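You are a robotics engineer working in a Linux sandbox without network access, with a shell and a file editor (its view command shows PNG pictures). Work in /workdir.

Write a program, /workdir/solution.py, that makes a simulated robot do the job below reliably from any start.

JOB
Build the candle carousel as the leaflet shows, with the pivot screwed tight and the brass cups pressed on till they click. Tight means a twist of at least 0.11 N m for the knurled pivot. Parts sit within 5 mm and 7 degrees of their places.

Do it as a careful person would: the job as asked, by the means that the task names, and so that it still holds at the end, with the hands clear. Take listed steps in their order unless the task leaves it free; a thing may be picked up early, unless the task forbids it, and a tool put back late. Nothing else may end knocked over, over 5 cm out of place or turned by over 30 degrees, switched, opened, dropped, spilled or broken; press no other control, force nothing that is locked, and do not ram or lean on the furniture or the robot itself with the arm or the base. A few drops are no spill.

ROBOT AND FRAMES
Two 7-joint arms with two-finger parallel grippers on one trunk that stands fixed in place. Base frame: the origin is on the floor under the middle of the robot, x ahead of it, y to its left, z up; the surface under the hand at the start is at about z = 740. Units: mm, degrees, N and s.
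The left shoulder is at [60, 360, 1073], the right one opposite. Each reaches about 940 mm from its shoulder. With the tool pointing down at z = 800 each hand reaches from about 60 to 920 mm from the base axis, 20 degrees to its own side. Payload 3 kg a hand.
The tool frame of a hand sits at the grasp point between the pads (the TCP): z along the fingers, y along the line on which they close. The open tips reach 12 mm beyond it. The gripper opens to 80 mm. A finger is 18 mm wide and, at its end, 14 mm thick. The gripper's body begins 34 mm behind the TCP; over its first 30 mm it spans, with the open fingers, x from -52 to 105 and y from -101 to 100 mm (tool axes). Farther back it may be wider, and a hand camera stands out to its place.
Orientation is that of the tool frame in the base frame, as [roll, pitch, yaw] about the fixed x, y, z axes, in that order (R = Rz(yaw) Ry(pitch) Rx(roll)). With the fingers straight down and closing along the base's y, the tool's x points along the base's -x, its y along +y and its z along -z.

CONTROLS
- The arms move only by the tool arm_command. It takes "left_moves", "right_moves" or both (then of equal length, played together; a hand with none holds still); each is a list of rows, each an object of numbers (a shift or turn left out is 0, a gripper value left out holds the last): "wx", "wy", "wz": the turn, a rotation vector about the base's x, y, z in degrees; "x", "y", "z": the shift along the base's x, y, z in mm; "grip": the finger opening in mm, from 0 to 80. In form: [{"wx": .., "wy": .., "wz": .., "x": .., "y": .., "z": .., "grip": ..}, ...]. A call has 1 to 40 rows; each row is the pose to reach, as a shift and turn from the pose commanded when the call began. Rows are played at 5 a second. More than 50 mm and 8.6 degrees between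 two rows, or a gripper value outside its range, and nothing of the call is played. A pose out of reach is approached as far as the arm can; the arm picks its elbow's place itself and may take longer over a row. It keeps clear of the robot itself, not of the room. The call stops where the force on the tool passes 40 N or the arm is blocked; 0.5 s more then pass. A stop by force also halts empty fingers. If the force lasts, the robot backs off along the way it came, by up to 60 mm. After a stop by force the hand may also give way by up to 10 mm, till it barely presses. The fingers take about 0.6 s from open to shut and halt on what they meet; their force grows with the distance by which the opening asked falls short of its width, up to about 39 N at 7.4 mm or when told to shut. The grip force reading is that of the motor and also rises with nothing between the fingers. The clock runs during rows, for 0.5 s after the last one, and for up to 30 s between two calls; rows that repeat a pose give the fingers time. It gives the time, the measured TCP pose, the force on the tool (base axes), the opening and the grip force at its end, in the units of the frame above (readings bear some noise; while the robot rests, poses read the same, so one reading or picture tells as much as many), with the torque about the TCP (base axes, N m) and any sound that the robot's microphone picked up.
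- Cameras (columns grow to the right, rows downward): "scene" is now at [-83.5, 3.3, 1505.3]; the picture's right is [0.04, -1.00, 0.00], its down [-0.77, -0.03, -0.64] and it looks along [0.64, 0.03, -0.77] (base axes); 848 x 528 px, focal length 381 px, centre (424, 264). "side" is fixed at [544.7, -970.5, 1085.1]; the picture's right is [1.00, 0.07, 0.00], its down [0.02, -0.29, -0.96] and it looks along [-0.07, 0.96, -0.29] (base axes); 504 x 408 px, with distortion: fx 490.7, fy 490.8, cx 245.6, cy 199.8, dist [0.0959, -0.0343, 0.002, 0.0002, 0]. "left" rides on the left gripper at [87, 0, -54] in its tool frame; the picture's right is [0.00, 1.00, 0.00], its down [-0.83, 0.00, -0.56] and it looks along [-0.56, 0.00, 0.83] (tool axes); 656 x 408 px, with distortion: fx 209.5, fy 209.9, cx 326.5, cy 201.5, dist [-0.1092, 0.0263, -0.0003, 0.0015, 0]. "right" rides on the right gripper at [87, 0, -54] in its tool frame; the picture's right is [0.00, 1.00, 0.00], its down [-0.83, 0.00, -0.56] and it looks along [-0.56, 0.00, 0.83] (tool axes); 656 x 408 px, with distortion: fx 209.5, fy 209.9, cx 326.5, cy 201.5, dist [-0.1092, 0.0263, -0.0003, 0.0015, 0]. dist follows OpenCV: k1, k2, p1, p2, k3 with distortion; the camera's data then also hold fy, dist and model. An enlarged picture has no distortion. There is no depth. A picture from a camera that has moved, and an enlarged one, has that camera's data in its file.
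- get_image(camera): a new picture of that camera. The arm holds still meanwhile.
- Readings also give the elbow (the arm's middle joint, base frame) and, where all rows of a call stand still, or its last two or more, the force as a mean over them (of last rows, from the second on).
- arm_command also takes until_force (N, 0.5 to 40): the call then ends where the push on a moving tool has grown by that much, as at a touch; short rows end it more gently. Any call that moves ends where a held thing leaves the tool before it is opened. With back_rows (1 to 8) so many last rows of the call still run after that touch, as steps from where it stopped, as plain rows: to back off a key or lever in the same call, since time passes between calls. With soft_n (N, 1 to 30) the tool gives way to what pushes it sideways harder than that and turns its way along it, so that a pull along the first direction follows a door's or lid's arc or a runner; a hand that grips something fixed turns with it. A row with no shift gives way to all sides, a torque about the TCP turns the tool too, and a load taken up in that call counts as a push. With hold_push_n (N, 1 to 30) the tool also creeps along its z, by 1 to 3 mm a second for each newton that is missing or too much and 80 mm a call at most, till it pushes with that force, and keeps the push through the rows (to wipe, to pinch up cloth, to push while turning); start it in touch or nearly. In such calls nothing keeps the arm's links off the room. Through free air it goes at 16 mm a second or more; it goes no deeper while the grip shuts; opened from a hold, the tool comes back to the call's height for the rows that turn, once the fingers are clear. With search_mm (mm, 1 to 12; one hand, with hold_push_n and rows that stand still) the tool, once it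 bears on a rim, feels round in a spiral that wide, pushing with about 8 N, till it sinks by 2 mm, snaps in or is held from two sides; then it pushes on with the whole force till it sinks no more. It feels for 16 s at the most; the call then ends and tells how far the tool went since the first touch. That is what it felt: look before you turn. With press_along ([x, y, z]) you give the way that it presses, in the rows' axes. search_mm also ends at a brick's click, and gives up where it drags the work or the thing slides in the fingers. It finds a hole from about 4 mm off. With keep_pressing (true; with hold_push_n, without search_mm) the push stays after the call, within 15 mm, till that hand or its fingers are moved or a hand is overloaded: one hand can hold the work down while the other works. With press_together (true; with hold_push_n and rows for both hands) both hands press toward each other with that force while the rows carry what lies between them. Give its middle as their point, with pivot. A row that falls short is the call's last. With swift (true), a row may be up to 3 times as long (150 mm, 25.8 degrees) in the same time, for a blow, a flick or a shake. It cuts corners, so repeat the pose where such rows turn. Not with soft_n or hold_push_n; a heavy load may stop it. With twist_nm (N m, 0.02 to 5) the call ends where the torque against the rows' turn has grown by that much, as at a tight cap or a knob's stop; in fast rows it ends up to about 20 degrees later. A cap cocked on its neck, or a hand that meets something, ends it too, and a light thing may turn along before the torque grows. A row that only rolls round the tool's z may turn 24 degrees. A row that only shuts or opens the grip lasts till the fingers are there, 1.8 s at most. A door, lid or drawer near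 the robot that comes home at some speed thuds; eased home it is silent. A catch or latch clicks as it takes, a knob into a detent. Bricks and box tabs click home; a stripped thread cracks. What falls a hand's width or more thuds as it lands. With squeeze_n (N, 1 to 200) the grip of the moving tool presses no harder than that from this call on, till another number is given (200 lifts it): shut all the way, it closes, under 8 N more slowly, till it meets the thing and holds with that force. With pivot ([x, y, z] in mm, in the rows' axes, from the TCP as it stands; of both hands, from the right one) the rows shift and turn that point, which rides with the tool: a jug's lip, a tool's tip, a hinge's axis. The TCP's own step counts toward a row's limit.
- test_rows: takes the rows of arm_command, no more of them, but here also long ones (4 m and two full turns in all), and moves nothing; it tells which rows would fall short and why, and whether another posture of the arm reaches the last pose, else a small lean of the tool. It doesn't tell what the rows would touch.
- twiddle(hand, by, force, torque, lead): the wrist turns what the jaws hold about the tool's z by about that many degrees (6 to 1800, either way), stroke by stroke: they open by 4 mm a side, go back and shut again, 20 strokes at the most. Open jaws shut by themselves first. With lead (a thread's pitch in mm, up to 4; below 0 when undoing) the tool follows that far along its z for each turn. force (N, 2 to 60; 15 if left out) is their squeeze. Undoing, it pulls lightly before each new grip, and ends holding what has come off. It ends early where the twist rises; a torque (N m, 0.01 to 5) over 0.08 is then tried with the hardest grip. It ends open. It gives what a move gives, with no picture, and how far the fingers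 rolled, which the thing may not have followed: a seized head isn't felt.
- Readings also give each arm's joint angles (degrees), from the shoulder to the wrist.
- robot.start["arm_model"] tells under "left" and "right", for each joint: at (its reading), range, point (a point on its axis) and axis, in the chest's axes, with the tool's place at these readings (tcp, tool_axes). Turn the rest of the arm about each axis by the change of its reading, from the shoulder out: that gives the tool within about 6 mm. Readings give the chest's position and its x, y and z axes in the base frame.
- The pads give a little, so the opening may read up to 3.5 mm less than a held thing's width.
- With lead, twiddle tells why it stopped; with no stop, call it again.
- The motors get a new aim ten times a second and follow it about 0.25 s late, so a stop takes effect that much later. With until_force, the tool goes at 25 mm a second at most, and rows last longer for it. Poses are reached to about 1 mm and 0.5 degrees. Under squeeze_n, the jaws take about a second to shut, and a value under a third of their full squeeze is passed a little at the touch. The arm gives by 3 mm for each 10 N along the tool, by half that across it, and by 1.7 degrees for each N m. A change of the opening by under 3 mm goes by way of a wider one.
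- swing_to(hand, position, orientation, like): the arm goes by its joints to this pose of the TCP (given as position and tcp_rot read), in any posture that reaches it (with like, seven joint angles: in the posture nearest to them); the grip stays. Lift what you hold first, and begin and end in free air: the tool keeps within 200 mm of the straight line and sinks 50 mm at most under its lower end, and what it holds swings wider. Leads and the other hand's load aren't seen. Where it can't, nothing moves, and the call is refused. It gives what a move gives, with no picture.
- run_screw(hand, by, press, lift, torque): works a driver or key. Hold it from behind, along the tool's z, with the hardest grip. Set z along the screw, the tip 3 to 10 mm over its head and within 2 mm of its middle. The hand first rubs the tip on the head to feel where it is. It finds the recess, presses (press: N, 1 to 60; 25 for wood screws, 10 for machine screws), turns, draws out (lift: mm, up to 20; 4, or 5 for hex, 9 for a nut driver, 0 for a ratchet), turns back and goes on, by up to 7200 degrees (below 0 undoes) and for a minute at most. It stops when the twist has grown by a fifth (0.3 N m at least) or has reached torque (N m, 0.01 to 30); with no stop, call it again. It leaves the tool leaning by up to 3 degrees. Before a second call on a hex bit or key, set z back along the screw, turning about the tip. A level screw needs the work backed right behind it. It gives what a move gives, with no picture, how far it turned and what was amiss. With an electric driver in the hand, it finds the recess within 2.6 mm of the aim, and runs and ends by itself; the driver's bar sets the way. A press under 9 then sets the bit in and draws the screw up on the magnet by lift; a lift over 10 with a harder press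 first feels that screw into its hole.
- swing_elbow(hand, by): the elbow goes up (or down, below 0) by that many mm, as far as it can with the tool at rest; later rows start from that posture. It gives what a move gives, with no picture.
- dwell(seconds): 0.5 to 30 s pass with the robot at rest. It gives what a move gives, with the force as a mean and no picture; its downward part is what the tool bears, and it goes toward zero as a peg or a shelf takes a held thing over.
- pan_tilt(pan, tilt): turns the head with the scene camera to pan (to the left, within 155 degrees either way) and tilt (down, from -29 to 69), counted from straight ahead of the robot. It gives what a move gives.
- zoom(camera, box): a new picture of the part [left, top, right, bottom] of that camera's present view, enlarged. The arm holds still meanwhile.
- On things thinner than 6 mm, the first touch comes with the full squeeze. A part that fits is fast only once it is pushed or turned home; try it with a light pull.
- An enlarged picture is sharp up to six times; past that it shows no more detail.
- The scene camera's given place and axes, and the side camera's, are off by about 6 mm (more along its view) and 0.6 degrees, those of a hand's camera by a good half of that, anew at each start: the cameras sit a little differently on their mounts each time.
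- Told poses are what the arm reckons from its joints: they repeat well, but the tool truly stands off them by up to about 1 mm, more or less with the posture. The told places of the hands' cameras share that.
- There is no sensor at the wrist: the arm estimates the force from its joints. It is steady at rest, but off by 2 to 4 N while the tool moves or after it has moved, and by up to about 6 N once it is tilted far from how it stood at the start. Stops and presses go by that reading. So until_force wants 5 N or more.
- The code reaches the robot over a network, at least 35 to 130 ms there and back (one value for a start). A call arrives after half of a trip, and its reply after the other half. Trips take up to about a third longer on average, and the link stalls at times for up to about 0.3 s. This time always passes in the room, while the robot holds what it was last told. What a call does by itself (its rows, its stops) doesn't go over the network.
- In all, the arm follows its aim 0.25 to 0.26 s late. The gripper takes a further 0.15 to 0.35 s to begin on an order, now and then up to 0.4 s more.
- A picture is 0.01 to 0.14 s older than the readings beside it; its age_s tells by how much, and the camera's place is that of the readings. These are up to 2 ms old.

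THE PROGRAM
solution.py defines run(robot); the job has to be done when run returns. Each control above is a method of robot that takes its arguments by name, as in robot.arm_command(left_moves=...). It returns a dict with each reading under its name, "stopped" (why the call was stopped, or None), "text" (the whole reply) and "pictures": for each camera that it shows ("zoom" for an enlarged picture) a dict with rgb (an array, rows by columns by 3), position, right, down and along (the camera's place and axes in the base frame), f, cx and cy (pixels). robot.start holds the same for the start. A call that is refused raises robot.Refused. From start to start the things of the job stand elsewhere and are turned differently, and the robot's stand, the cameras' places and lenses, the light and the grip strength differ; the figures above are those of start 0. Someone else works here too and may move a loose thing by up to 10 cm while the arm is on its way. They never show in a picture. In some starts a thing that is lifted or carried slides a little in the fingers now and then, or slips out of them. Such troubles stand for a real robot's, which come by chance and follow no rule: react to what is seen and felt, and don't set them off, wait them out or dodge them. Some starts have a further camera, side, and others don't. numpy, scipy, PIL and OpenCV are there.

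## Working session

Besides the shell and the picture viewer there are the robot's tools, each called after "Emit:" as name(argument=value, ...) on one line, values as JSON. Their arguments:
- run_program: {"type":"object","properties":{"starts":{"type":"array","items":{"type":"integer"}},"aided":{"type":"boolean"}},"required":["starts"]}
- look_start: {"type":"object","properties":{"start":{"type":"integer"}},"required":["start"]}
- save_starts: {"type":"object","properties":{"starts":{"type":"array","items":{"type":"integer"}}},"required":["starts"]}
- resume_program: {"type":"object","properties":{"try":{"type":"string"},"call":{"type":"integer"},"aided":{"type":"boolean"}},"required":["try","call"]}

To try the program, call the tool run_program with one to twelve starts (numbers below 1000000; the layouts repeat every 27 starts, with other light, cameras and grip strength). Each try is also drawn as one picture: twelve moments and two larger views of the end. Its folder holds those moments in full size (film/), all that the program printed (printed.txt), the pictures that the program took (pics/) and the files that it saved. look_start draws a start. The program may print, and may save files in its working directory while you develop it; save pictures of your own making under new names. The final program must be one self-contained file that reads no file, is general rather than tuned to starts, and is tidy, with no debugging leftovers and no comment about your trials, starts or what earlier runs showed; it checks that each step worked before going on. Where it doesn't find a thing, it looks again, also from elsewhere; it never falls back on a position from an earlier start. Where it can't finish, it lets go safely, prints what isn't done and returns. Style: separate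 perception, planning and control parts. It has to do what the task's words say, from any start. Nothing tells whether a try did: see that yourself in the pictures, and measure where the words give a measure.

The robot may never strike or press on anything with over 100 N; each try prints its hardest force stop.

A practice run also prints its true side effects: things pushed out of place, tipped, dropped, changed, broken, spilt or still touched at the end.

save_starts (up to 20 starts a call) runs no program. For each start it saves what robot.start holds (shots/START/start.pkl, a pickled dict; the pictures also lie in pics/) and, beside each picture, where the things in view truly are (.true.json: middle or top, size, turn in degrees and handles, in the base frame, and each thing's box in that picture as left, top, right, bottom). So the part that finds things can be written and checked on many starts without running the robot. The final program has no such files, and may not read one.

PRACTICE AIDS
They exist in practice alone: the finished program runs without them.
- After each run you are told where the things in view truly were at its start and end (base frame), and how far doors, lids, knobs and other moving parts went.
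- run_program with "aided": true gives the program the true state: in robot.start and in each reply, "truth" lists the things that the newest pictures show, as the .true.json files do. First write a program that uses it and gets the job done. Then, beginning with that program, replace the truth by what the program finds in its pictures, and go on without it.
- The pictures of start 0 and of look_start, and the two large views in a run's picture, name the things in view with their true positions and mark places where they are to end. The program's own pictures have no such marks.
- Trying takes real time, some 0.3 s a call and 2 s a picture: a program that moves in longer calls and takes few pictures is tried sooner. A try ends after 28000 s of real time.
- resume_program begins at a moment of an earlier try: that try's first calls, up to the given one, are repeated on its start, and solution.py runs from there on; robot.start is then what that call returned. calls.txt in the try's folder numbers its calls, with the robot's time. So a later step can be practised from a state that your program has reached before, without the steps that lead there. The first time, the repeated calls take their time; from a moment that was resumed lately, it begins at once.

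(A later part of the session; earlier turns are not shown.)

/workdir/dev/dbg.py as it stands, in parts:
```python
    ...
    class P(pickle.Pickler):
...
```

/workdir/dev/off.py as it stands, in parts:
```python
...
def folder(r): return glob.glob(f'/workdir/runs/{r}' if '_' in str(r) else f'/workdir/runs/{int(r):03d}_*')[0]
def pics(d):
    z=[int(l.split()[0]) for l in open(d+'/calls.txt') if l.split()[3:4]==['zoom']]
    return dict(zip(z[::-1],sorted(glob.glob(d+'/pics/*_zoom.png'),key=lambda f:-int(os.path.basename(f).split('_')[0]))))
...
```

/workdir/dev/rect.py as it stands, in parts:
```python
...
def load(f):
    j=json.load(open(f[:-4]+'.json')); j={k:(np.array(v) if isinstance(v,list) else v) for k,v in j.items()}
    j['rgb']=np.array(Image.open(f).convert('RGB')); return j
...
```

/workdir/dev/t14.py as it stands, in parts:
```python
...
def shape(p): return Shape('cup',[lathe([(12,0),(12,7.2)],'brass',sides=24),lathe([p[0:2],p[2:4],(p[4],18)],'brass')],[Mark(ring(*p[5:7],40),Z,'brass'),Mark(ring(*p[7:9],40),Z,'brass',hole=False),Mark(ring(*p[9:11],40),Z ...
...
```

View /workdir/v/ends034.png

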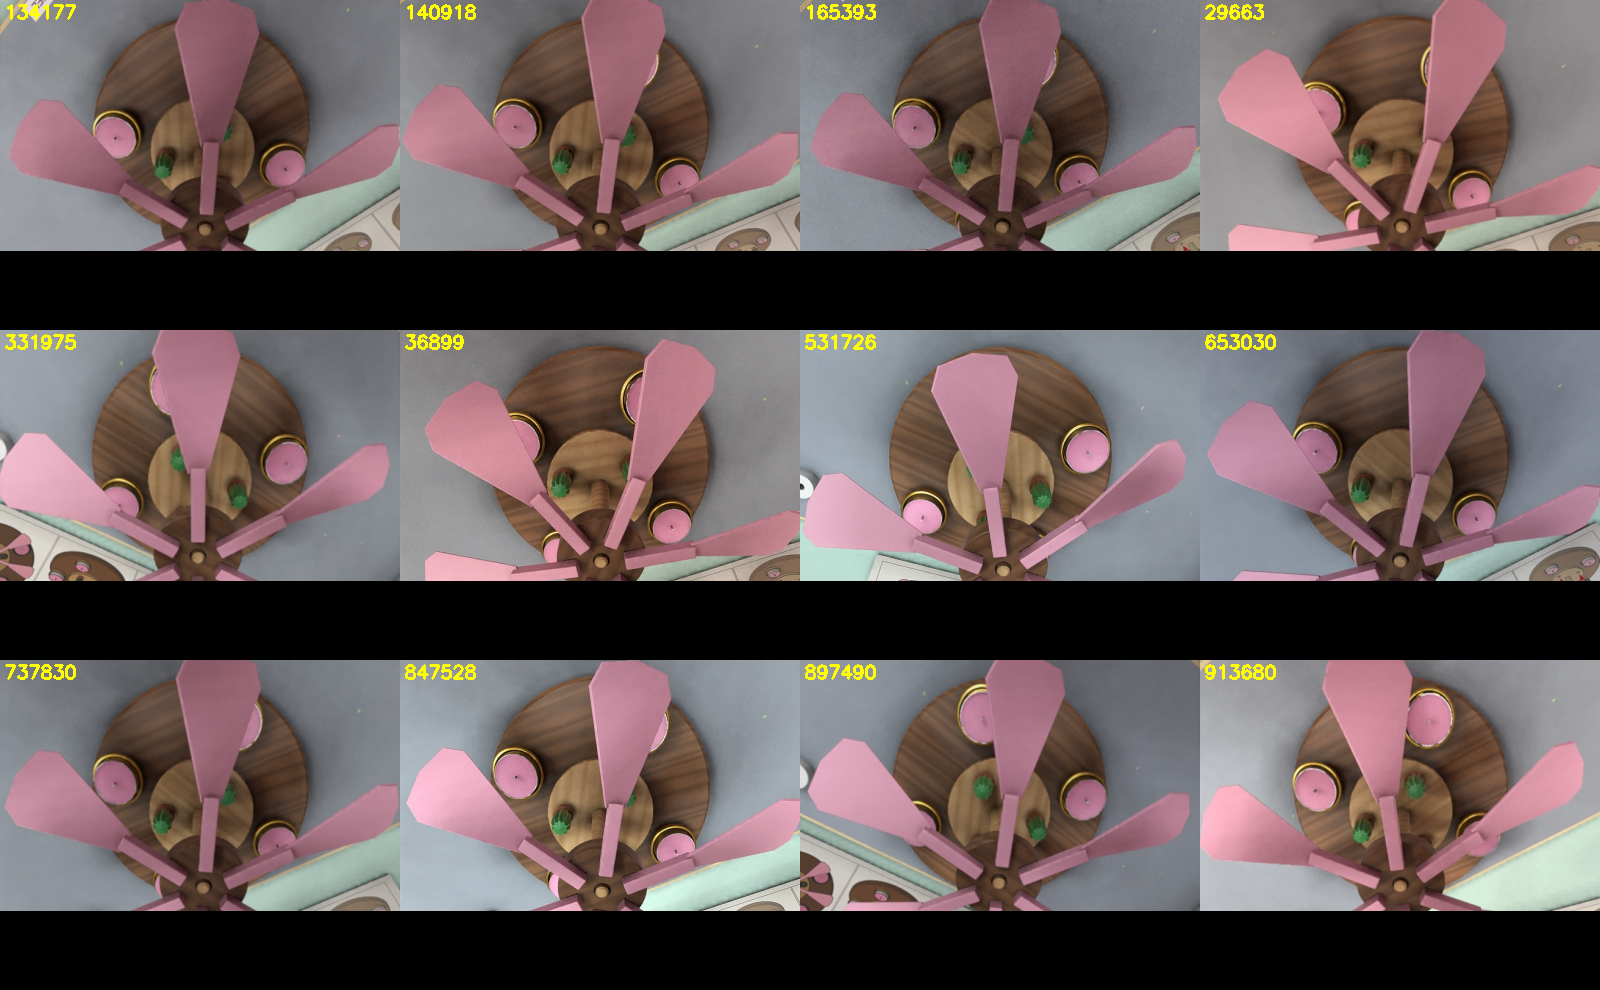

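```bash
cd /workdir; cmp solution.py dev/final_v1.py; python - <<'E'
import random
r=random.SystemRandom(); L=[2,3,4,6,7,9,11,12,13,16,19,20,21,22,23,24,26]; r.shuffle(L)
s=[27*r.randrange(10,37000)+l for l in L]; print(s[:12],L[:12]); print(s[12:],L[12:])
E
```

```text
[483664, 867171, 633014, 904828, 399946, 957333, 344685, 607759, 214025, 804116, 223621, 558074] [13, 12, 26, 4, 22, 21, 3, 16, 23, 2, 7, 11]
[148371, 965004, 586233, 382339, 365924] [6, 24, 9, 19, 20]
```

Emit:
run_program(starts=[483664,867171,633014,904828,399946,957333,344685,607759,214025,804116,223621,558074])

```text
start 483664: the program ran to its end; ended at 1179 s after 777 calls; force stops 0; side effects: none; picture: runs/035_start483664/film.png
truly, at the start (base frame, mm): carousel turntable middle [783.0, 290.0, 823.0], turned -90.0 degrees; wooden cactus figure middle [599.0, -186.0, 775.0], turned -149.0 degrees; wooden cactus figure middle [528.0, -151.0, 766.0], turned -71.0 degrees; wooden cactus figure middle [622.0, -351.0, 766.0], turned -169.0 degrees; round pink tealight middle [565.0, -337.0, 757.0], turned 162.0 degrees; round pink tealight middle [753.0, -158.0, 757.0], turned 159.0 degrees; round pink tealight middle [550.0, 3.0, 757.0], turned 36.0 degrees; round pink tealight middle [885.0, -215.0, 748.0], turned 84.0 degrees; vane hub middle [532.0, 141.0, 756.0], turned -146.0 degrees; pink vane middle [530.0, 313.0, 751.0], turned -80.0 degrees; pink vane middle [591.0, 518.0, 751.0], turned 63.0 degrees; pink vane middle [663.0, 321.0, 755.0], turned -108.0 degrees; pink vane middle [724.0, 442.0, 771.0], turned 90.0 degrees; pink vane middle [776.0, 442.0, 771.0], turned 90.0 degrees; pink vane middle [828.0, 442.0, 771.0], turned 90.0 degrees; knurled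 pivot middle [518.0, 479.0, 779.0], turned 27.0 degrees
truly, at the end (base frame, mm): carousel turntable middle [732.0, 91.0, 857.0], turned 143.0 degrees; wooden cactus figure middle [767.0, 87.0, 809.0], turned -117.0 degrees; wooden cactus figure middle [711.0, 62.0, 809.0], turned -161.0 degrees; wooden cactus figure middle [718.0, 123.0, 809.0], turned 11.0 degrees; round pink tealight middle [667.0, 40.0, 786.0], turned -168.0 degrees; round pink tealight middle [783.0, 25.0, 786.0], turned -156.0 degrees; round pink tealight middle [681.0, 155.0, 786.0], turned 65.0 degrees; round pink tealight middle [797.0, 142.0, 786.0], turned 159.0 degrees; vane hub middle [732.0, 91.0, 919.0], turned -98.0 degrees; pink vane middle [680.0, 131.0, 926.0], turned 142.0 degrees; pink vane middle [723.0, 25.0, 926.0], turned -98.0 degrees; pink vane middle [784.0, 50.0, 926.0], turned -38.0 degrees; pink vane middle [793.0, 115.0, 926.0], turned 22.0 degrees; pink vane middle [671.0, 65.0, 926.0], turned -158.0 degrees; pink vane middle [741.0, 156.0, 926.0], turned 82.0 degrees; knurled pivot middle [732.0, 90.0, 806.0], turned -24.0 degrees
a pivot is in place
the pivot is tight
a cup is in place
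a cup is in place
a cup is in place
a cup is in place
a tealight is in place
a tealight is in place
a tealight is in place
a tealight is in place
a turntable is in place
a cactus is in place
a cactus is in place
a cactus is in place
a hub is in place
a vane is in place
a vane is in place
a vane is in place
a vane is in place
a vane is in place
a vane is in place
the carousel is built

start 867171: the program ran to its end; ended at 1029 s after 759 calls; force stops 0; side effects: none; picture: runs/035_start867171/film.png
truly, at the start (base frame, mm): carousel turntable middle [783.0, 190.0, 823.0], turned -90.0 degrees; wooden cactus figure middle [571.0, -381.0, 775.0], turned 18.0 degrees; wooden cactus figure middle [556.0, -85.0, 775.0], turned -141.0 degrees; wooden cactus figure middle [691.0, -464.0, 766.0], turned -122.0 degrees; round pink tealight middle [681.0, -524.0, 748.0], turned -82.0 degrees; round pink tealight middle [705.0, -323.0, 757.0], turned -22.0 degrees; round pink tealight middle [524.0, -276.0, 753.0], turned -12.0 degrees; round pink tealight middle [609.0, -213.0, 757.0], turned 55.0 degrees; vane hub middle [579.0, 215.0, 757.0], turned -111.0 degrees; pink vane middle [568.0, 342.0, 771.0], turned 90.0 degrees; pink vane middle [620.0, 342.0, 771.0], turned 90.0 degrees; pink vane middle [672.0, 342.0, 771.0], turned 90.0 degrees; pink vane middle [724.0, 342.0, 771.0], turned 90.0 degrees; pink vane middle [776.0, 342.0, 771.0], turned 90.0 degrees; pink vane middle [870.0, 405.0, 751.0], turned 65.0 degrees; knurled pivot middle [547.0, 2.0, 788.0], turned 96.0 degrees
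truly, at the end (base frame, mm): carousel turntable middle [733.0, -10.0, 857.0], turned 23.0 degrees; wooden cactus figure middle [720.0, 22.0, 809.0], turned -164.0 degrees; wooden cactus figure middle [712.0, -38.0, 809.0], turned 144.0 degrees; wooden cactus figure middle [767.0, -15.0, 809.0], turned 27.0 degrees; round pink tealight middle [787.0, -74.0, 786.0], turned -37.0 degrees; round pink tealight middle [670.0, -64.0, 786.0], turned 8.0 degrees; round pink tealight middle [795.0, 44.0, 786.0], turned -177.0 degrees; round pink tealight middle [679.0, 53.0, 786.0], turned 55.0 degrees; vane hub middle [733.0, -11.0, 919.0], turned -98.0 degrees; pink vane middle [672.0, -35.0, 926.0], turned -158.0 degrees; pink vane middle [681.0, 30.0, 926.0], turned 142.0 degrees; pink vane middle [794.0, 14.0, 926.0], turned 22.0 degrees; pink vane middle [785.0, -51.0, 926.0], turned -38.0 degrees; pink vane middle [743.0, 55.0, 926.0], turned 82.0 degrees; pink vane middle [723.0, -76.0, 926.0], turned -98.0 degrees; knurled pivot middle [732.0, -11.0, 806.0], turned 76.0 degrees
a pivot is in place
the pivot is tight
a cup is in place
a cup is in place
a cup is in place
a cup is in place
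a tealight is in place
a tealight is in place
a tealight is in place
a tealight is in place
a turntable is in place
a cactus is in place
a cactus is in place
a cactus is in place
a hub is in place
a vane is in place
a vane is in place
a vane is in place
a vane is in place
a vane is in place
a vane is in place
the carousel is built

start 633014: the program ran to its end; ended at 1167 s after 651 calls; force stops 0; side effects: carousel cup on the floor; picture: runs/035_start633014/film.png
truly, at the start (base frame, mm): carousel turntable middle [683.0, 190.0, 823.0], turned -90.0 degrees; wooden cactus figure middle [489.0, -370.0, 775.0], turned -171.0 degrees; wooden cactus figure middle [645.0, -348.0, 775.0], turned 68.0 degrees; wooden cactus figure middle [796.0, -268.0, 749.0], turned -75.0 degrees; round pink tealight middle [418.0, -107.0, 748.0], turned -45.0 degrees; round pink tealight middle [434.0, -331.0, 755.0], turned -39.0 degrees; round pink tealight middle [643.0, -471.0, 748.0], turned 120.0 degrees; round pink tealight middle [574.0, -367.0, 757.0], turned -12.0 degrees; vane hub middle [427.0, 91.0, 755.0], turned 88.0 degrees; pink vane middle [430.0, 418.0, 746.0], turned -124.0 degrees; pink vane middle [458.0, 221.0, 753.0], turned -141.0 degrees; pink vane middle [572.0, 342.0, 771.0], turned 90.0 degrees; pink vane middle [624.0, 342.0, 771.0], turned 90.0 degrees; pink vane middle [816.0, 313.0, 746.0], turned -82.0 degrees; pink vane middle [694.0, 409.0, 751.0], turned 78.0 degrees; knurled pivot middle [591.0, 186.0, 788.0], turned -16.0 degrees
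truly, at the end (base frame, mm): carousel turntable middle [683.0, 190.0, 823.0], turned -90.0 degrees; wooden cactus figure middle [489.0, -370.0, 775.0], turned -171.0 degrees; wooden cactus figure middle [645.0, -348.0, 775.0], turned 68.0 degrees; wooden cactus figure middle [796.0, -268.0, 749.0], turned -75.0 degrees; round pink tealight middle [418.0, -107.0, 748.0], turned -45.0 degrees; round pink tealight middle [433.0, -331.0, 755.0], turned -39.0 degrees; round pink tealight middle [643.0, -471.0, 748.0], turned 120.0 degrees; round pink tealight middle [574.0, -367.0, 757.0], turned -12.0 degrees; vane hub middle [427.0, 91.0, 755.0], turned 87.0 degrees; pink vane middle [430.0, 418.0, 746.0], turned -124.0 degrees; pink vane middle [458.0, 220.0, 753.0], turned -141.0 degrees; pink vane middle [572.0, 342.0, 771.0], turned 90.0 degrees; pink vane middle [624.0, 342.0, 771.0], turned 90.0 degrees; pink vane middle [816.0, 313.0, 746.0], turned -82.0 degrees; pink vane middle [695.0, 409.0, 751.0], turned 78.0 degrees; knurled pivot middle [633.0, -10.0, 806.0], turned -31.0 degrees
a pivot is in place
the pivot is tight
trying again: the right arm stopped: stopped in row 10 (right hand): the held thing left the tool; the commanded pose is now the measured one
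trying again: the cup slipped out of the fingers
a cup is in place
a cup is in place
a cup is in place
trying again: no cup is to be seen
trying again: no cup is to be seen
trying again: no cup is to be seen
trying again: no cup is to be seen
trying again: no cup is to be seen
trying again: no cup is to be seen
trying again: no cup is to be seen
giving up: no cup is to be seen
not done: 1 x turntable, 1 x hub, 1 x cup, 3 x cactus, 4 x tealight, 6 x vane

start 904828: the program ran to its end; ended at 1197 s after 786 calls; force stops 0; side effects: none; picture: runs/035_start904828/film.png
truly, at the start (base frame, mm): carousel turntable middle [783.0, 140.0, 823.0], turned -90.0 degrees; wooden cactus figure middle [847.0, -451.0, 775.0], turned 49.0 degrees; wooden cactus figure middle [771.0, -319.0, 775.0], turned -150.0 degrees; wooden cactus figure middle [778.0, -425.0, 775.0], turned 106.0 degrees; round pink tealight middle [740.0, -544.0, 748.0], turned -127.0 degrees; round pink tealight middle [530.0, -186.0, 754.0], turned -100.0 degrees; round pink tealight middle [647.0, -298.0, 757.0], turned -104.0 degrees; round pink tealight middle [556.0, -293.0, 757.0], turned -106.0 degrees; vane hub middle [825.0, 382.0, 754.0], turned -47.0 degrees; pink vane middle [568.0, 292.0, 771.0], turned 90.0 degrees; pink vane middle [620.0, 292.0, 771.0], turned 90.0 degrees; pink vane middle [672.0, 292.0, 771.0], turned 90.0 degrees; pink vane middle [517.0, 147.0, 749.0], turned -77.0 degrees; pink vane middle [626.0, 398.0, 749.0], turned -30.0 degrees; pink vane middle [922.0, 321.0, 746.0], turned -73.0 degrees; knurled pivot middle [700.0, 208.0, 788.0], turned -21.0 degrees
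truly, at the end (base frame, mm): carousel turntable middle [733.0, -59.0, 857.0], turned 30.0 degrees; wooden cactus figure middle [767.0, -59.0, 809.0], turned -142.0 degrees; wooden cactus figure middle [715.0, -89.0, 809.0], turned -104.0 degrees; wooden cactus figure middle [716.0, -28.0, 809.0], turned 36.0 degrees; round pink tealight middle [677.0, 4.0, 786.0], turned -82.0 degrees; round pink tealight middle [795.0, -3.0, 786.0], turned 141.0 degrees; round pink tealight middle [670.0, -114.0, 786.0], turned -74.0 degrees; round pink tealight middle [787.0, -121.0, 786.0], turned -91.0 degrees; vane hub middle [733.0, -59.0, 919.0], turned -93.0 degrees; pink vane middle [789.0, -94.0, 926.0], turned -33.0 degrees; pink vane middle [678.0, -23.0, 926.0], turned 147.0 degrees; pink vane middle [736.0, 7.0, 926.0], turned 87.0 degrees; pink vane middle [730.0, -124.0, 926.0], turned -93.0 degrees; pink vane middle [675.0, -89.0, 926.0], turned -153.0 degrees; pink vane middle [791.0, -28.0, 926.0], turned 27.0 degrees; knurled pivot middle [732.0, -59.0, 806.0], turned -41.0 degrees
a pivot is in place
the pivot is tight
a cup is in place
a cup is in place
a cup is in place
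trying again: the right arm stopped: stopped in row 8 (right hand): the held thing left the tool; the commanded pose is now the measured one
trying again: the cup slipped out of the fingers
a cup is in place
a tealight is in place
a tealight is in place
a tealight is in place
a tealight is in place
a turntable is in place
a cactus is in place
a cactus is in place
a cactus is in place
a hub is in place
a vane is in place
a vane is in place
a vane is in place
a vane is in place
a vane is in place
a vane is in place
the carousel is built

start 399946: the program ran to its end; ended at 1209 s after 811 calls; force stops 0; side effects: none; picture: runs/035_start399946/film.png
truly, at the start (base frame, mm): carousel turntable middle [783.0, 240.0, 823.0], turned -90.0 degrees; wooden cactus figure middle [769.0, -368.0, 775.0], turned 21.0 degrees; wooden cactus figure middle [902.0, -319.0, 749.0], turned -90.0 degrees; wooden cactus figure middle [577.0, -174.0, 775.0], turned -17.0 degrees; round pink tealight middle [760.0, -148.0, 757.0], turned -176.0 degrees; round pink tealight middle [702.0, -415.0, 748.0], turned 141.0 degrees; round pink tealight middle [571.0, -262.0, 757.0], turned 84.0 degrees; round pink tealight middle [572.0, -356.0, 757.0], turned 158.0 degrees; vane hub middle [668.0, 240.0, 757.0], turned -90.0 degrees; pink vane middle [545.0, 489.0, 751.0], turned 107.0 degrees; pink vane middle [620.0, 392.0, 771.0], turned 90.0 degrees; pink vane middle [672.0, 392.0, 771.0], turned 90.0 degrees; pink vane middle [894.0, 400.0, 746.0], turned -107.0 degrees; pink vane middle [776.0, 392.0, 771.0], turned 90.0 degrees; pink vane middle [828.0, 392.0, 771.0], turned 90.0 degrees; knurled pivot middle [556.0, 153.0, 788.0], turned 94.0 degrees
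truly, at the end (base frame, mm): carousel turntable middle [733.0, 39.0, 857.0], turned 25.0 degrees; wooden cactus figure middle [768.0, 36.0, 809.0], turned -175.0 degrees; wooden cactus figure middle [713.0, 10.0, 809.0], turned -60.0 degrees; wooden cactus figure middle [718.0, 70.0, 809.0], turned 161.0 degrees; round pink tealight middle [797.0, 93.0, 786.0], turned -146.0 degrees; round pink tealight middle [679.0, 102.0, 786.0], turned -159.0 degrees; round pink tealight middle [670.0, -14.0, 786.0], turned 114.0 degrees; round pink tealight middle [787.0, -24.0, 786.0], turned 173.0 degrees; vane hub middle [733.0, 39.0, 919.0], turned -93.0 degrees; pink vane middle [792.0, 68.0, 926.0], turned 27.0 degrees; pink vane middle [729.0, -27.0, 926.0], turned -93.0 degrees; pink vane middle [788.0, 3.0, 926.0], turned -33.0 degrees; pink vane middle [674.0, 9.0, 926.0], turned -153.0 degrees; pink vane middle [737.0, 104.0, 926.0], turned 87.0 degrees; pink vane middle [678.0, 75.0, 926.0], turned 147.0 degrees; knurled pivot middle [733.0, 39.0, 806.0], turned 89.0 degrees
a pivot is in place
the pivot is tight
a cup is in place
a cup is in place
a cup is in place
a cup is in place
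a tealight is in place
a tealight is in place
a tealight is in place
a tealight is in place
a turntable is in place
a cactus is in place
a cactus is in place
a cactus is in place
a hub is in place
a vane is in place
a vane is in place
a vane is in place
a vane is in place
a vane is in place
a vane is in place
the carousel is built

start 957333: the program ran to its end; ended at 1116 s after 772 calls; force stops 1, the hardest at 40 N; side effects: none; picture: runs/035_start957333/film.png
truly, at the start (base frame, mm): carousel turntable middle [789.0, 271.0, 823.0], turned 86.0 degrees; wooden cactus figure middle [736.0, -380.0, 775.0], turned 74.0 degrees; wooden cactus figure middle [734.0, -165.0, 775.0], turned 117.0 degrees; wooden cactus figure middle [836.0, -310.0, 775.0], turned 142.0 degrees; round pink tealight middle [523.0, -246.0, 753.0], turned -48.0 degrees; round pink tealight middle [581.0, -372.0, 757.0], turned -118.0 degrees; round pink tealight middle [767.0, -308.0, 757.0], turned 145.0 degrees; round pink tealight middle [811.0, -381.0, 757.0], turned 44.0 degrees; vane hub middle [644.0, 259.0, 757.0], turned 167.0 degrees; pink vane middle [568.0, 392.0, 771.0], turned 90.0 degrees; pink vane middle [620.0, 392.0, 771.0], turned 90.0 degrees; pink vane middle [687.0, 485.0, 751.0], turned 100.0 degrees; pink vane middle [894.0, 411.0, 746.0], turned 97.0 degrees; pink vane middle [776.0, 392.0, 771.0], turned 90.0 degrees; pink vane middle [828.0, 392.0, 771.0], turned 90.0 degrees; knurled pivot middle [559.0, 289.0, 788.0], turned 49.0 degrees
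truly, at the end (base frame, mm): carousel turntable middle [733.0, 40.0, 857.0], turned 148.0 degrees; wooden cactus figure middle [715.0, 11.0, 809.0], turned 119.0 degrees; wooden cactus figure middle [716.0, 71.0, 809.0], turned 44.0 degrees; wooden cactus figure middle [768.0, 40.0, 809.0], turned -52.0 degrees; round pink tealight middle [797.0, 94.0, 786.0], turned -1.0 degrees; round pink tealight middle [786.0, -23.0, 786.0], turned -74.0 degrees; round pink tealight middle [679.0, 103.0, 786.0], turned 160.0 degrees; round pink tealight middle [669.0, -14.0, 786.0], turned 88.0 degrees; vane hub middle [733.0, 40.0, 919.0], turned 148.0 degrees; pink vane middle [736.0, 106.0, 926.0], turned 88.0 degrees; pink vane middle [730.0, -25.0, 926.0], turned -93.0 degrees; pink vane middle [792.0, 71.0, 926.0], turned 27.0 degrees; pink vane middle [675.0, 10.0, 926.0], turned -152.0 degrees; pink vane middle [678.0, 76.0, 926.0], turned 148.0 degrees; pink vane middle [789.0, 5.0, 926.0], turned -33.0 degrees; knurled pivot middle [733.0, 40.0, 806.0], turned 29.0 degrees
a pivot is in place
the pivot is tight
a cup is in place
a cup is in place
a cup is in place
a cup is in place
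a tealight is in place
a tealight is in place
a tealight is in place
a tealight is in place
a turntable is in place
a cactus is in place
a cactus is in place
a cactus is in place
a hub is in place
a vane is in place
a vane is in place
a vane is in place
a vane is in place
trying again: the left arm stopped: stopped in row 1 (left hand): the force on the tool passed its limit at 40 N (the readings are from after the stop); the commanded pose is now the measured one
a vane is in place
trying again: no vane can be grasped
a vane is in place
the carousel is built

start 344685: the program ran to its end; ended at 1103 s after 762 calls; force stops 0; side effects: none; picture: runs/035_start344685/film.png
truly, at the start (base frame, mm): carousel turntable middle [533.0, 290.0, 823.0], turned -90.0 degrees; wooden cactus figure middle [570.0, -337.0, 775.0], turned 7.0 degrees; wooden cactus figure middle [660.0, -211.0, 766.0], turned -127.0 degrees; wooden cactus figure middle [263.0, -203.0, 766.0], turned 24.0 degrees; round pink tealight middle [741.0, -231.0, 748.0], turned 94.0 degrees; round pink tealight middle [292.0, -148.0, 757.0], turned 31.0 degrees; round pink tealight middle [284.0, -255.0, 756.0], turned 159.0 degrees; round pink tealight middle [437.0, -259.0, 757.0], turned -44.0 degrees; vane hub middle [418.0, 290.0, 757.0], turned -90.0 degrees; pink vane middle [363.0, 512.0, 751.0], turned -113.0 degrees; pink vane middle [677.0, 364.0, 746.0], turned 9.0 degrees; pink vane middle [422.0, 442.0, 771.0], turned 90.0 degrees; pink vane middle [474.0, 442.0, 771.0], turned 90.0 degrees; pink vane middle [597.0, 445.0, 751.0], turned -20.0 degrees; pink vane middle [326.0, 312.0, 755.0], turned -108.0 degrees; knurled pivot middle [264.0, 25.0,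 779.0], turned -114.0 degrees
truly, at the end (base frame, mm): carousel turntable middle [483.0, 91.0, 857.0], turned 144.0 degrees; wooden cactus figure middle [469.0, 123.0, 809.0], turned 172.0 degrees; wooden cactus figure middle [462.0, 63.0, 809.0], turned 156.0 degrees; wooden cactus figure middle [517.0, 87.0, 809.0], turned -6.0 degrees; round pink tealight middle [536.0, 28.0, 786.0], turned 124.0 degrees; round pink tealight middle [546.0, 144.0, 786.0], turned 76.0 degrees; round pink tealight middle [430.0, 154.0, 786.0], turned 161.0 degrees; round pink tealight middle [419.0, 38.0, 786.0], turned -14.0 degrees; vane hub middle [483.0, 91.0, 919.0], turned -99.0 degrees; pink vane middle [421.0, 68.0, 926.0], turned -159.0 degrees; pink vane middle [534.0, 50.0, 926.0], turned -39.0 degrees; pink vane middle [544.0, 115.0, 926.0], turned 21.0 degrees; pink vane middle [432.0, 133.0, 926.0], turned 141.0 degrees; pink vane middle [493.0, 156.0, 926.0], turned 81.0 degrees; pink vane middle [472.0, 26.0, 926.0], turned -99.0 degrees; knurled pivot middle [483.0, 91.0, 806.0], turned -149.0 degrees
a pivot is in place
the pivot is tight
a cup is in place
a cup is in place
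a cup is in place
a cup is in place
a tealight is in place
a tealight is in place
a tealight is in place
a tealight is in place
a turntable is in place
a cactus is in place
a cactus is in place
a cactus is in place
a hub is in place
a vane is in place
a vane is in place
a vane is in place
a vane is in place
a vane is in place
a vane is in place
the carousel is built

start 607759: the program ran to its end; ended at 1048 s after 759 calls; force stops 0; side effects: none; picture: runs/035_start607759/film.png
truly, at the start (base frame, mm): carousel turntable middle [683.0, 240.0, 823.0], turned -90.0 degrees; wooden cactus figure middle [603.0, -266.0, 775.0], turned -96.0 degrees; wooden cactus figure middle [649.0, -338.0, 775.0], turned 147.0 degrees; wooden cactus figure middle [655.0, -292.0, 775.0], turned 99.0 degrees; round pink tealight middle [498.0, -371.0, 757.0], turned -54.0 degrees; round pink tealight middle [422.0, -276.0, 752.0], turned 42.0 degrees; round pink tealight middle [429.0, -61.0, 754.0], turned 52.0 degrees; round pink tealight middle [767.0, -329.0, 754.0], turned -1.0 degrees; vane hub middle [569.0, 266.0, 757.0], turned -19.0 degrees; pink vane middle [462.0, 458.0, 751.0], turned 8.0 degrees; pink vane middle [447.0, 251.0, 751.0], turned 5.0 degrees; pink vane middle [572.0, 392.0, 771.0], turned 90.0 degrees; pink vane middle [822.0, 380.0, 746.0], turned -132.0 degrees; pink vane middle [676.0, 392.0, 771.0], turned 90.0 degrees; pink vane middle [728.0, 392.0, 771.0], turned 90.0 degrees; knurled pivot middle [415.0, 161.0, 779.0], turned -103.0 degrees
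truly, at the end (base frame, mm): carousel turntable middle [634.0, 42.0, 857.0], turned 145.0 degrees; wooden cactus figure middle [614.0, 13.0, 809.0], turned -170.0 degrees; wooden cactus figure middle [669.0, 38.0, 809.0], turned -153.0 degrees; wooden cactus figure middle [619.0, 73.0, 809.0], turned -62.0 degrees; round pink tealight middle [572.0, -13.0, 786.0], turned -24.0 degrees; round pink tealight middle [579.0, 104.0, 786.0], turned 12.0 degrees; round pink tealight middle [696.0, 97.0, 786.0], turned 125.0 degrees; round pink tealight middle [690.0, -20.0, 786.0], turned 14.0 degrees; vane hub middle [634.0, 42.0, 919.0], turned -43.0 degrees; pink vane middle [649.0, 106.0, 926.0], turned 77.0 degrees; pink vane middle [620.0, -22.0, 926.0], turned -103.0 degrees; pink vane middle [697.0, 61.0, 926.0], turned 17.0 degrees; pink vane middle [586.0, 87.0, 926.0], turned 137.0 degrees; pink vane middle [571.0, 23.0, 926.0], turned -163.0 degrees; pink vane middle [682.0, -3.0, 926.0], turned -43.0 degrees; knurled pivot middle [634.0, 42.0, 806.0], turned -107.0 degrees
a pivot is in place
the pivot is tight
a cup is in place
a cup is in place
a cup is in place
a cup is in place
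a tealight is in place
a tealight is in place
a tealight is in place
a tealight is in place
a turntable is in place
a cactus is in place
a cactus is in place
a cactus is in place
a hub is in place
a vane is in place
a vane is in place
a vane is in place
a vane is in place
a vane is in place
a vane is in place
the carousel is built

start 214025: the program ran to its end; ended at 1177 s after 789 calls; force stops 0; side effects: none; picture: runs/035_start214025/film.png
truly, at the start (base frame, mm): carousel turntable middle [633.0, 190.0, 823.0], turned -90.0 degrees; wooden cactus figure middle [527.0, -201.0, 775.0], turned 33.0 degrees; wooden cactus figure middle [606.0, -491.0, 749.0], turned -172.0 degrees; wooden cactus figure middle [416.0, -405.0, 775.0], turned -167.0 degrees; round pink tealight middle [805.0, -327.0, 748.0], turned -38.0 degrees; round pink tealight middle [400.0, -103.0, 757.0], turned -38.0 degrees; round pink tealight middle [500.0, -501.0, 748.0], turned -42.0 degrees; round pink tealight middle [611.0, -269.0, 757.0], turned -157.0 degrees; vane hub middle [383.0, 96.0, 756.0], turned 80.0 degrees; pink vane middle [376.0, 372.0, 752.0], turned 77.0 degrees; pink vane middle [470.0, 342.0, 771.0], turned 90.0 degrees; pink vane middle [522.0, 342.0, 771.0], turned 90.0 degrees; pink vane middle [574.0, 342.0, 771.0], turned 90.0 degrees; pink vane middle [626.0, 342.0, 771.0], turned 90.0 degrees; pink vane middle [739.0, 395.0, 746.0], turned 55.0 degrees; knurled pivot middle [546.0, 255.0, 788.0], turned -140.0 degrees
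truly, at the end (base frame, mm): carousel turntable middle [582.0, -9.0, 857.0], turned 26.0 degrees; wooden cactus figure middle [566.0, 22.0, 809.0], turned 162.0 degrees; wooden cactus figure middle [562.0, -38.0, 809.0], turned -60.0 degrees; wooden cactus figure middle [617.0, -12.0, 809.0], turned -95.0 degrees; round pink tealight middle [637.0, -71.0, 786.0], turned -38.0 degrees; round pink tealight middle [526.0, 53.0, 786.0], turned -8.0 degrees; round pink tealight middle [643.0, 46.0, 786.0], turned 18.0 degrees; round pink tealight middle [520.0, -64.0, 786.0], turned -127.0 degrees; vane hub middle [582.0, -9.0, 919.0], turned 24.0 degrees; pink vane middle [529.0, 29.0, 926.0], turned 144.0 degrees; pink vane middle [522.0, -36.0, 926.0], turned -156.0 degrees; pink vane middle [574.0, -75.0, 926.0], turned -96.0 degrees; pink vane middle [642.0, 17.0, 926.0], turned 24.0 degrees; pink vane middle [589.0, 56.0, 926.0], turned 84.0 degrees; pink vane middle [635.0, -49.0, 926.0], turned -36.0 degrees; knurled pivot middle [581.0, -9.0, 806.0], turned -159.0 degrees
a pivot is in place
the pivot is tight
a cup is in place
a cup is in place
a cup is in place
a cup is in place
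a tealight is in place
a tealight is in place
a tealight is in place
a tealight is in place
a turntable is in place
a cactus is in place
a cactus is in place
a cactus is in place
a hub is in place
a vane is in place
a vane is in place
a vane is in place
a vane is in place
trying again: the left arm stopped: stopped in row 5 (left hand): the force on the tool changed by as much as was asked; the commanded pose now lies on the row's line, as far along as the tool got
a vane is in place
a vane is in place
the carousel is built

start 804116: the program ran to its end; ended at 1112 s after 835 calls; force stops 0; side effects: none; picture: runs/035_start804116/film.png
truly, at the start (base frame, mm): carousel turntable middle [733.0, 190.0, 823.0], turned -90.0 degrees; wooden cactus figure middle [615.0, -480.0, 749.0], turned 2.0 degrees; wooden cactus figure middle [500.0, -361.0, 775.0], turned -74.0 degrees; wooden cactus figure middle [595.0, -401.0, 775.0], turned 105.0 degrees; round pink tealight middle [550.0, -454.0, 753.0], turned 133.0 degrees; round pink tealight middle [824.0, -293.0, 752.0], turned 66.0 degrees; round pink tealight middle [495.0, -33.0, 757.0], turned 2.0 degrees; round pink tealight middle [726.0, -389.0, 757.0], turned 114.0 degrees; vane hub middle [618.0, 190.0, 757.0], turned -90.0 degrees; pink vane middle [492.0, 350.0, 754.0], turned -109.0 degrees; pink vane middle [570.0, 342.0, 771.0], turned 90.0 degrees; pink vane middle [622.0, 342.0, 771.0], turned 90.0 degrees; pink vane middle [674.0, 342.0, 771.0], turned 90.0 degrees; pink vane middle [726.0, 342.0, 771.0], turned 90.0 degrees; pink vane middle [778.0, 342.0, 771.0], turned 90.0 degrees; knurled pivot middle [521.0, 225.0, 788.0], turned 121.0 degrees
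truly, at the end (base frame, mm): carousel turntable middle [683.0, -9.0, 857.0], turned 144.0 degrees; wooden cactus figure middle [662.0, -37.0, 809.0], turned -120.0 degrees; wooden cactus figure middle [718.0, -13.0, 809.0], turned -45.0 degrees; wooden cactus figure middle [669.0, 22.0, 809.0], turned -44.0 degrees; round pink tealight middle [627.0, 53.0, 786.0], turned -154.0 degrees; round pink tealight middle [745.0, 46.0, 786.0], turned 90.0 degrees; round pink tealight middle [738.0, -71.0, 786.0], turned 16.0 degrees; round pink tealight middle [621.0, -64.0, 786.0], turned 159.0 degrees; vane hub middle [683.0, -9.0, 919.0], turned -93.0 degrees; pink vane middle [680.0, -75.0, 926.0], turned -93.0 degrees; pink vane middle [738.0, -45.0, 926.0], turned -33.0 degrees; pink vane middle [624.0, -39.0, 926.0], turned -153.0 degrees; pink vane middle [741.0, 21.0, 926.0], turned 27.0 degrees; pink vane middle [628.0, 26.0, 926.0], turned 147.0 degrees; pink vane middle [686.0, 56.0, 926.0], turned 87.0 degrees; knurled pivot middle [682.0, -9.0, 806.0], turned 103.0 degrees
a pivot is in place
the pivot is tight
a cup is in place
a cup is in place
a cup is in place
a cup is in place
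a tealight is in place
a tealight is in place
a tealight is in place
a tealight is in place
a turntable is in place
a cactus is in place
a cactus is in place
a cactus is in place
a hub is in place
a vane is in place
a vane is in place
a vane is in place
a vane is in place
a vane is in place
trying again: the vane or its seat has moved
trying again: the vane or its seat has moved
trying again: the vane or its seat has moved
trying again: the vane or its seat has moved
a vane is in place
the carousel is built

start 223621: the program ran to its end; ended at 1376 s after 826 calls; force stops 0; side effects: none; picture: runs/035_start223621/film.png
truly, at the start (base frame, mm): carousel turntable middle [683.0, 190.0, 823.0], turned -90.0 degrees; wooden cactus figure middle [549.0, -450.0, 766.0], turned -45.0 degrees; wooden cactus figure middle [472.0, -484.0, 749.0], turned -11.0 degrees; wooden cactus figure middle [564.0, -178.0, 775.0], turned -16.0 degrees; round pink tealight middle [639.0, -455.0, 752.0], turned 156.0 degrees; round pink tealight middle [418.0, -348.0, 748.0], turned -13.0 degrees; round pink tealight middle [767.0, -313.0, 754.0], turned 127.0 degrees; round pink tealight middle [765.0, -408.0, 754.0], turned 32.0 degrees; vane hub middle [447.0, -18.0, 757.0], turned -74.0 degrees; pink vane middle [421.0, 411.0, 744.0], turned 43.0 degrees; pink vane middle [478.0, 245.0, 755.0], turned -45.0 degrees; pink vane middle [810.0, 353.0, 746.0], turned 113.0 degrees; pink vane middle [624.0, 342.0, 771.0], turned 90.0 degrees; pink vane middle [585.0, 439.0, 746.0], turned 160.0 degrees; pink vane middle [728.0, 342.0, 771.0], turned 90.0 degrees; knurled pivot middle [420.0, 55.0, 779.0], turned -139.0 degrees
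truly, at the end (base frame, mm): carousel turntable middle [634.0, -7.0, 857.0], turned 27.0 degrees; wooden cactus figure middle [617.0, 24.0, 809.0], turned 89.0 degrees; wooden cactus figure middle [615.0, -36.0, 809.0], turned -90.0 degrees; wooden cactus figure middle [668.0, -9.0, 809.0], turned 58.0 degrees; round pink tealight middle [690.0, -69.0, 786.0], turned -144.0 degrees; round pink tealight middle [577.0, 54.0, 786.0], turned 50.0 degrees; round pink tealight middle [573.0, -64.0, 786.0], turned 159.0 degrees; round pink tealight middle [694.0, 49.0, 786.0], turned 60.0 degrees; vane hub middle [634.0, -7.0, 919.0], turned -94.0 degrees; pink vane middle [574.0, -36.0, 926.0], turned -154.0 degrees; pink vane middle [688.0, -45.0, 926.0], turned -34.0 degrees; pink vane middle [693.0, 21.0, 926.0], turned 26.0 degrees; pink vane middle [639.0, 58.0, 926.0], turned 86.0 degrees; pink vane middle [579.0, 30.0, 926.0], turned 146.0 degrees; pink vane middle [629.0, -73.0, 926.0], turned -94.0 degrees; knurled pivot middle [633.0, -8.0, 806.0], turned -126.0 degrees
a pivot is in place
the pivot is tight
a cup is in place
a cup is in place
a cup is in place
a cup is in place
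a tealight is in place
a tealight is in place
a tealight is in place
a tealight is in place
a turntable is in place
a cactus is in place
a cactus is in place
a cactus is in place
a hub is in place
a vane is in place
a vane is in place
a vane is in place
a vane is in place
a vane is in place
trying again: the left arm stopped: stopped in row 5 (left hand): the force on the tool changed by as much as was asked; the commanded pose now lies on the row's line, as far along as the tool got
trying again: the right arm stopped: stopped in row 5 (right hand): the force on the tool changed by as much as was asked; the commanded pose now lies on the row's line, as far along as the tool got
a vane is in place
the carousel is built

start 558074: the program ran to its end; ended at 1156 s after 763 calls; force stops 0; side effects: none; picture: runs/035_start558074/film.png
truly, at the start (base frame, mm): carousel turntable middle [633.0, 140.0, 823.0], turned -90.0 degrees; wooden cactus figure middle [478.0, -511.0, 766.0], turned 100.0 degrees; wooden cactus figure middle [448.0, -334.0, 775.0], turned -24.0 degrees; wooden cactus figure middle [617.0, -294.0, 775.0], turned -20.0 degrees; round pink tealight middle [506.0, -313.0, 757.0], turned -177.0 degrees; round pink tealight middle [671.0, -443.0, 757.0], turned 45.0 degrees; round pink tealight middle [389.0, -429.0, 757.0], turned -168.0 degrees; round pink tealight middle [741.0, -344.0, 748.0], turned -6.0 degrees; vane hub middle [518.0, 140.0, 757.0], turned -90.0 degrees; pink vane middle [360.0, 244.0, 748.0], turned 74.0 degrees; pink vane middle [470.0, 292.0, 771.0], turned 90.0 degrees; pink vane middle [522.0, 292.0, 771.0], turned 90.0 degrees; pink vane middle [574.0, 292.0, 771.0], turned 90.0 degrees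; pink vane middle [746.0, 331.0, 746.0], turned -87.0 degrees; pink vane middle [678.0, 292.0, 771.0], turned 90.0 degrees; knurled pivot middle [588.0, 430.0, 748.0], turned 155.0 degrees
truly, at the end (base frame, mm): carousel turntable middle [583.0, -61.0, 857.0], turned 24.0 degrees; wooden cactus figure middle [563.0, -89.0, 809.0], turned 70.0 degrees; wooden cactus figure middle [618.0, -65.0, 809.0], turned 62.0 degrees; wooden cactus figure middle [569.0, -29.0, 809.0], turned 143.0 degrees; round pink tealight middle [645.0, -6.0, 786.0], turned -146.0 degrees; round pink tealight middle [522.0, -117.0, 786.0], turned 76.0 degrees; round pink tealight middle [527.0, 1.0, 786.0], turned -78.0 degrees; round pink tealight middle [639.0, -122.0, 786.0], turned 9.0 degrees; vane hub middle [584.0, -61.0, 919.0], turned -97.0 degrees; pink vane middle [636.0, -100.0, 926.0], turned -37.0 degrees; pink vane middle [531.0, -21.0, 926.0], turned 143.0 degrees; pink vane middle [576.0, -126.0, 926.0], turned -97.0 degrees; pink vane middle [591.0, 5.0, 926.0], turned 83.0 degrees; pink vane middle [523.0, -87.0, 926.0], turned -157.0 degrees; pink vane middle [644.0, -35.0, 926.0], turned 23.0 degrees; knurled pivot middle [583.0, -61.0, 806.0], turned -174.0 degrees
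a pivot is in place
the pivot is tight
a cup is in place
a cup is in place
a cup is in place
a cup is in place
a tealight is in place
a tealight is in place
a tealight is in place
a tealight is in place
a turntable is in place
a cactus is in place
a cactus is in place
a cactus is in place
a hub is in place
a vane is in place
a vane is in place
a vane is in place
a vane is in place
a vane is in place
a vane is in place
the carousel is built
```

```bash
cd /workdir/dev; cat > t21.py <<'E'
from off import *
import json
d=folder(sys.argv[1]); P=pics(d); lo,hi=int(sys.argv[2]),int(sys.argv[3]); o=[]
for l in open(d+'/calls.txt'):
    c=l.split(); n=int(c[0])
    if lo<=n<=hi:
        if n in P:
            j=json.load(open(P[n][:-4]+'.json')); s=f"{np.round(j['position']).astype(int)}"
            o.append(f"#{n}@{c[1]}{s}" if not o or s!=last else f"#{n}"); last=s
        else: o.append('.'); last=''
print(' '.join(o))
E
python t21.py 035_start633014 105 160; cat sh.py; ls /workdir/runs/035_start633014/film
```

```text
. . . . . . . . #113@211.0[572 -70 932] #114 . #116@217.7[633  -9 922] . . . #120@222.6[633  24 879] . #122@223.6[637  25 878] . #124@225.3[642  25 879] . #126@226.3[646  23 879] . . . . . #132@242.5[ 562 -258  876] #133 . . . . . #139@251.1[ 564 -258  867] . . #142@256.2[ 490 -105  910] . #144@261.9[ 443 -446  867] #145 . . . . . #151@270.4[ 444 -445  857] . #153@276.1[594 -78 866] #154 . #156@278.7[594 -77 851] #157 . . .
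"""sh.py run call...: replay the measuring step that ends at or after each call and show its last view"""
from off import *
import sys
def replay(run,n):
    d=folder(run); c=sorted((int(os.path.basename(f).split('_')[0]),os.path.basename(f)[:-4]) for f in glob.glob(d+'/snap/*.pkl') if f.split('_')[-1][:-4] in('load','holders','confirm','inspect'))
    name=[x for k,x in c if k<n][-1]; b=at(run,name); e=b.eyes; tag=name.split('_')[1]; sc=b.scene
    arm=next((a for a in b.arms if a.load),None); held=[Body(arm.load.shape,arm.pose@arm.load.pose)] if arm else []; r=None
    try:
        if tag=='load': e.measure_load(arm); B=[Body(arm.load.shape,arm.pose@arm.load.pose)]; O=[]
        elif tag=='holders':
            s=e.args[1] if getattr(e.args[1].shape,'repeat',0) in(60,120) else sc.base
            O=[t for t in sc.things() if t is not s and t not in s.fixtures()]+held; B=[s.assembly()]; e.measure_holders(*e.args); B=[s.assembly()]
        elif tag=='confirm': r=e.confirm(*e.args); B=[e.args[1]]; O=sc.things()
        else: e.inspect(*e.args); B=sc.loose; O=sc.things()
    except (Mishap,KeyError,AttributeError) as x: r="fail"
    v=b.views[0 if tag=='holders' and s is sc.base else -1]
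    return b,v,B,O,r,name
if __name__=='__main__':
    ims=[]
    for a in sys.argv[1:]:
        if '_' in a: run=a; continue
        b,v,B,O,r,name=replay(run,int(a)); im=overlay(v,B,O); k=min(480/im.shape[1],340/im.shape[0]); im=cv2.resize(im,None,fx=k,fy=k,interpolation=cv2.INTER_AREA)
        o=np.zeros((340,480,3),np.uint8); o[:im.shape[0],:im.shape[1]]=im; cv2.putText(o,f'{name} {r or ""} '+('%.2f/%.0f'%agreement(B[0],[v],O) if B else ''),(2,14),0,.5,(255,0,0)); ims.append(o)
    grid(ims,'/workdir/v/a.png',min(3,len(ims)))
00_0s.png
01_35s.png
02_84s.png
03_122s.png
04_178s.png
05_276s.png
06_383s.png
07_595s.png
08_701s.png
09_824s.png
10_1018s.png
11_1167s.png
```

```bash
cd /workdir/dev; cat > t22.py <<'E'
from off import *
d=folder(sys.argv[1]); P=pics(d); ims=[]
for a in sys.argv[2:]:
    im=cv2.imread(P[int(a)]) if a.isdigit() else cv2.imread(f'{d}/film/{a}.png')
    if not a.isdigit(): h,w=im.shape[:2]; im=im[int(.3*h):int(.95*h),int(.3*w):int(.95*w)]
    k=min(480/im.shape[1],300/im.shape[0]); im=cv2.resize(im,None,fx=k,fy=k,interpolation=cv2.INTER_AREA)
    o=np.zeros((300,480,3),np.uint8); o[:im.shape[0],:im.shape[1]]=im; cv2.putText(o,a,(2,16),0,.6,(0,0,255),2); ims.append(o)
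while len(ims)%3: ims.append(0*ims[0])
cv2.imwrite('/workdir/v/a.png',np.vstack([np.hstack(ims[i:i+3]) for i in range(0,len(ims),3)]))
E
python t22.py 035_start633014 132 139 142 144 04_178s 05_276s; grep -h "left the tool" /workdir/runs/*/log.txt | grep '!!' | sed 's/the commanded pose is now the measured one//; s/the held thing left the tool//; s/\] \[[^]]*\] [0-9.]*$/]/' | cut -c1-170 | tail -40
```

```text
502s #355 c62   !! left ['stopped in row 8 (left hand): ; '] [633.  140.3 937.5]
898s #623 c129   !! right ['stopped in row 8 (right hand): ; '] [547.5 -29.7 981. ]
410s #262 c60   !! right ['stopped in row 9 (right hand): ; '] [570.6  36.8 839.7]
514s #302 c133   !! right ['stopped in row 8 (right hand): ; '] [ 679.2 -251.1  813.8]
572s #384 c108   !! left ['stopped in row 7 (left hand): ; '] [683.4 190.7 937.1]
```

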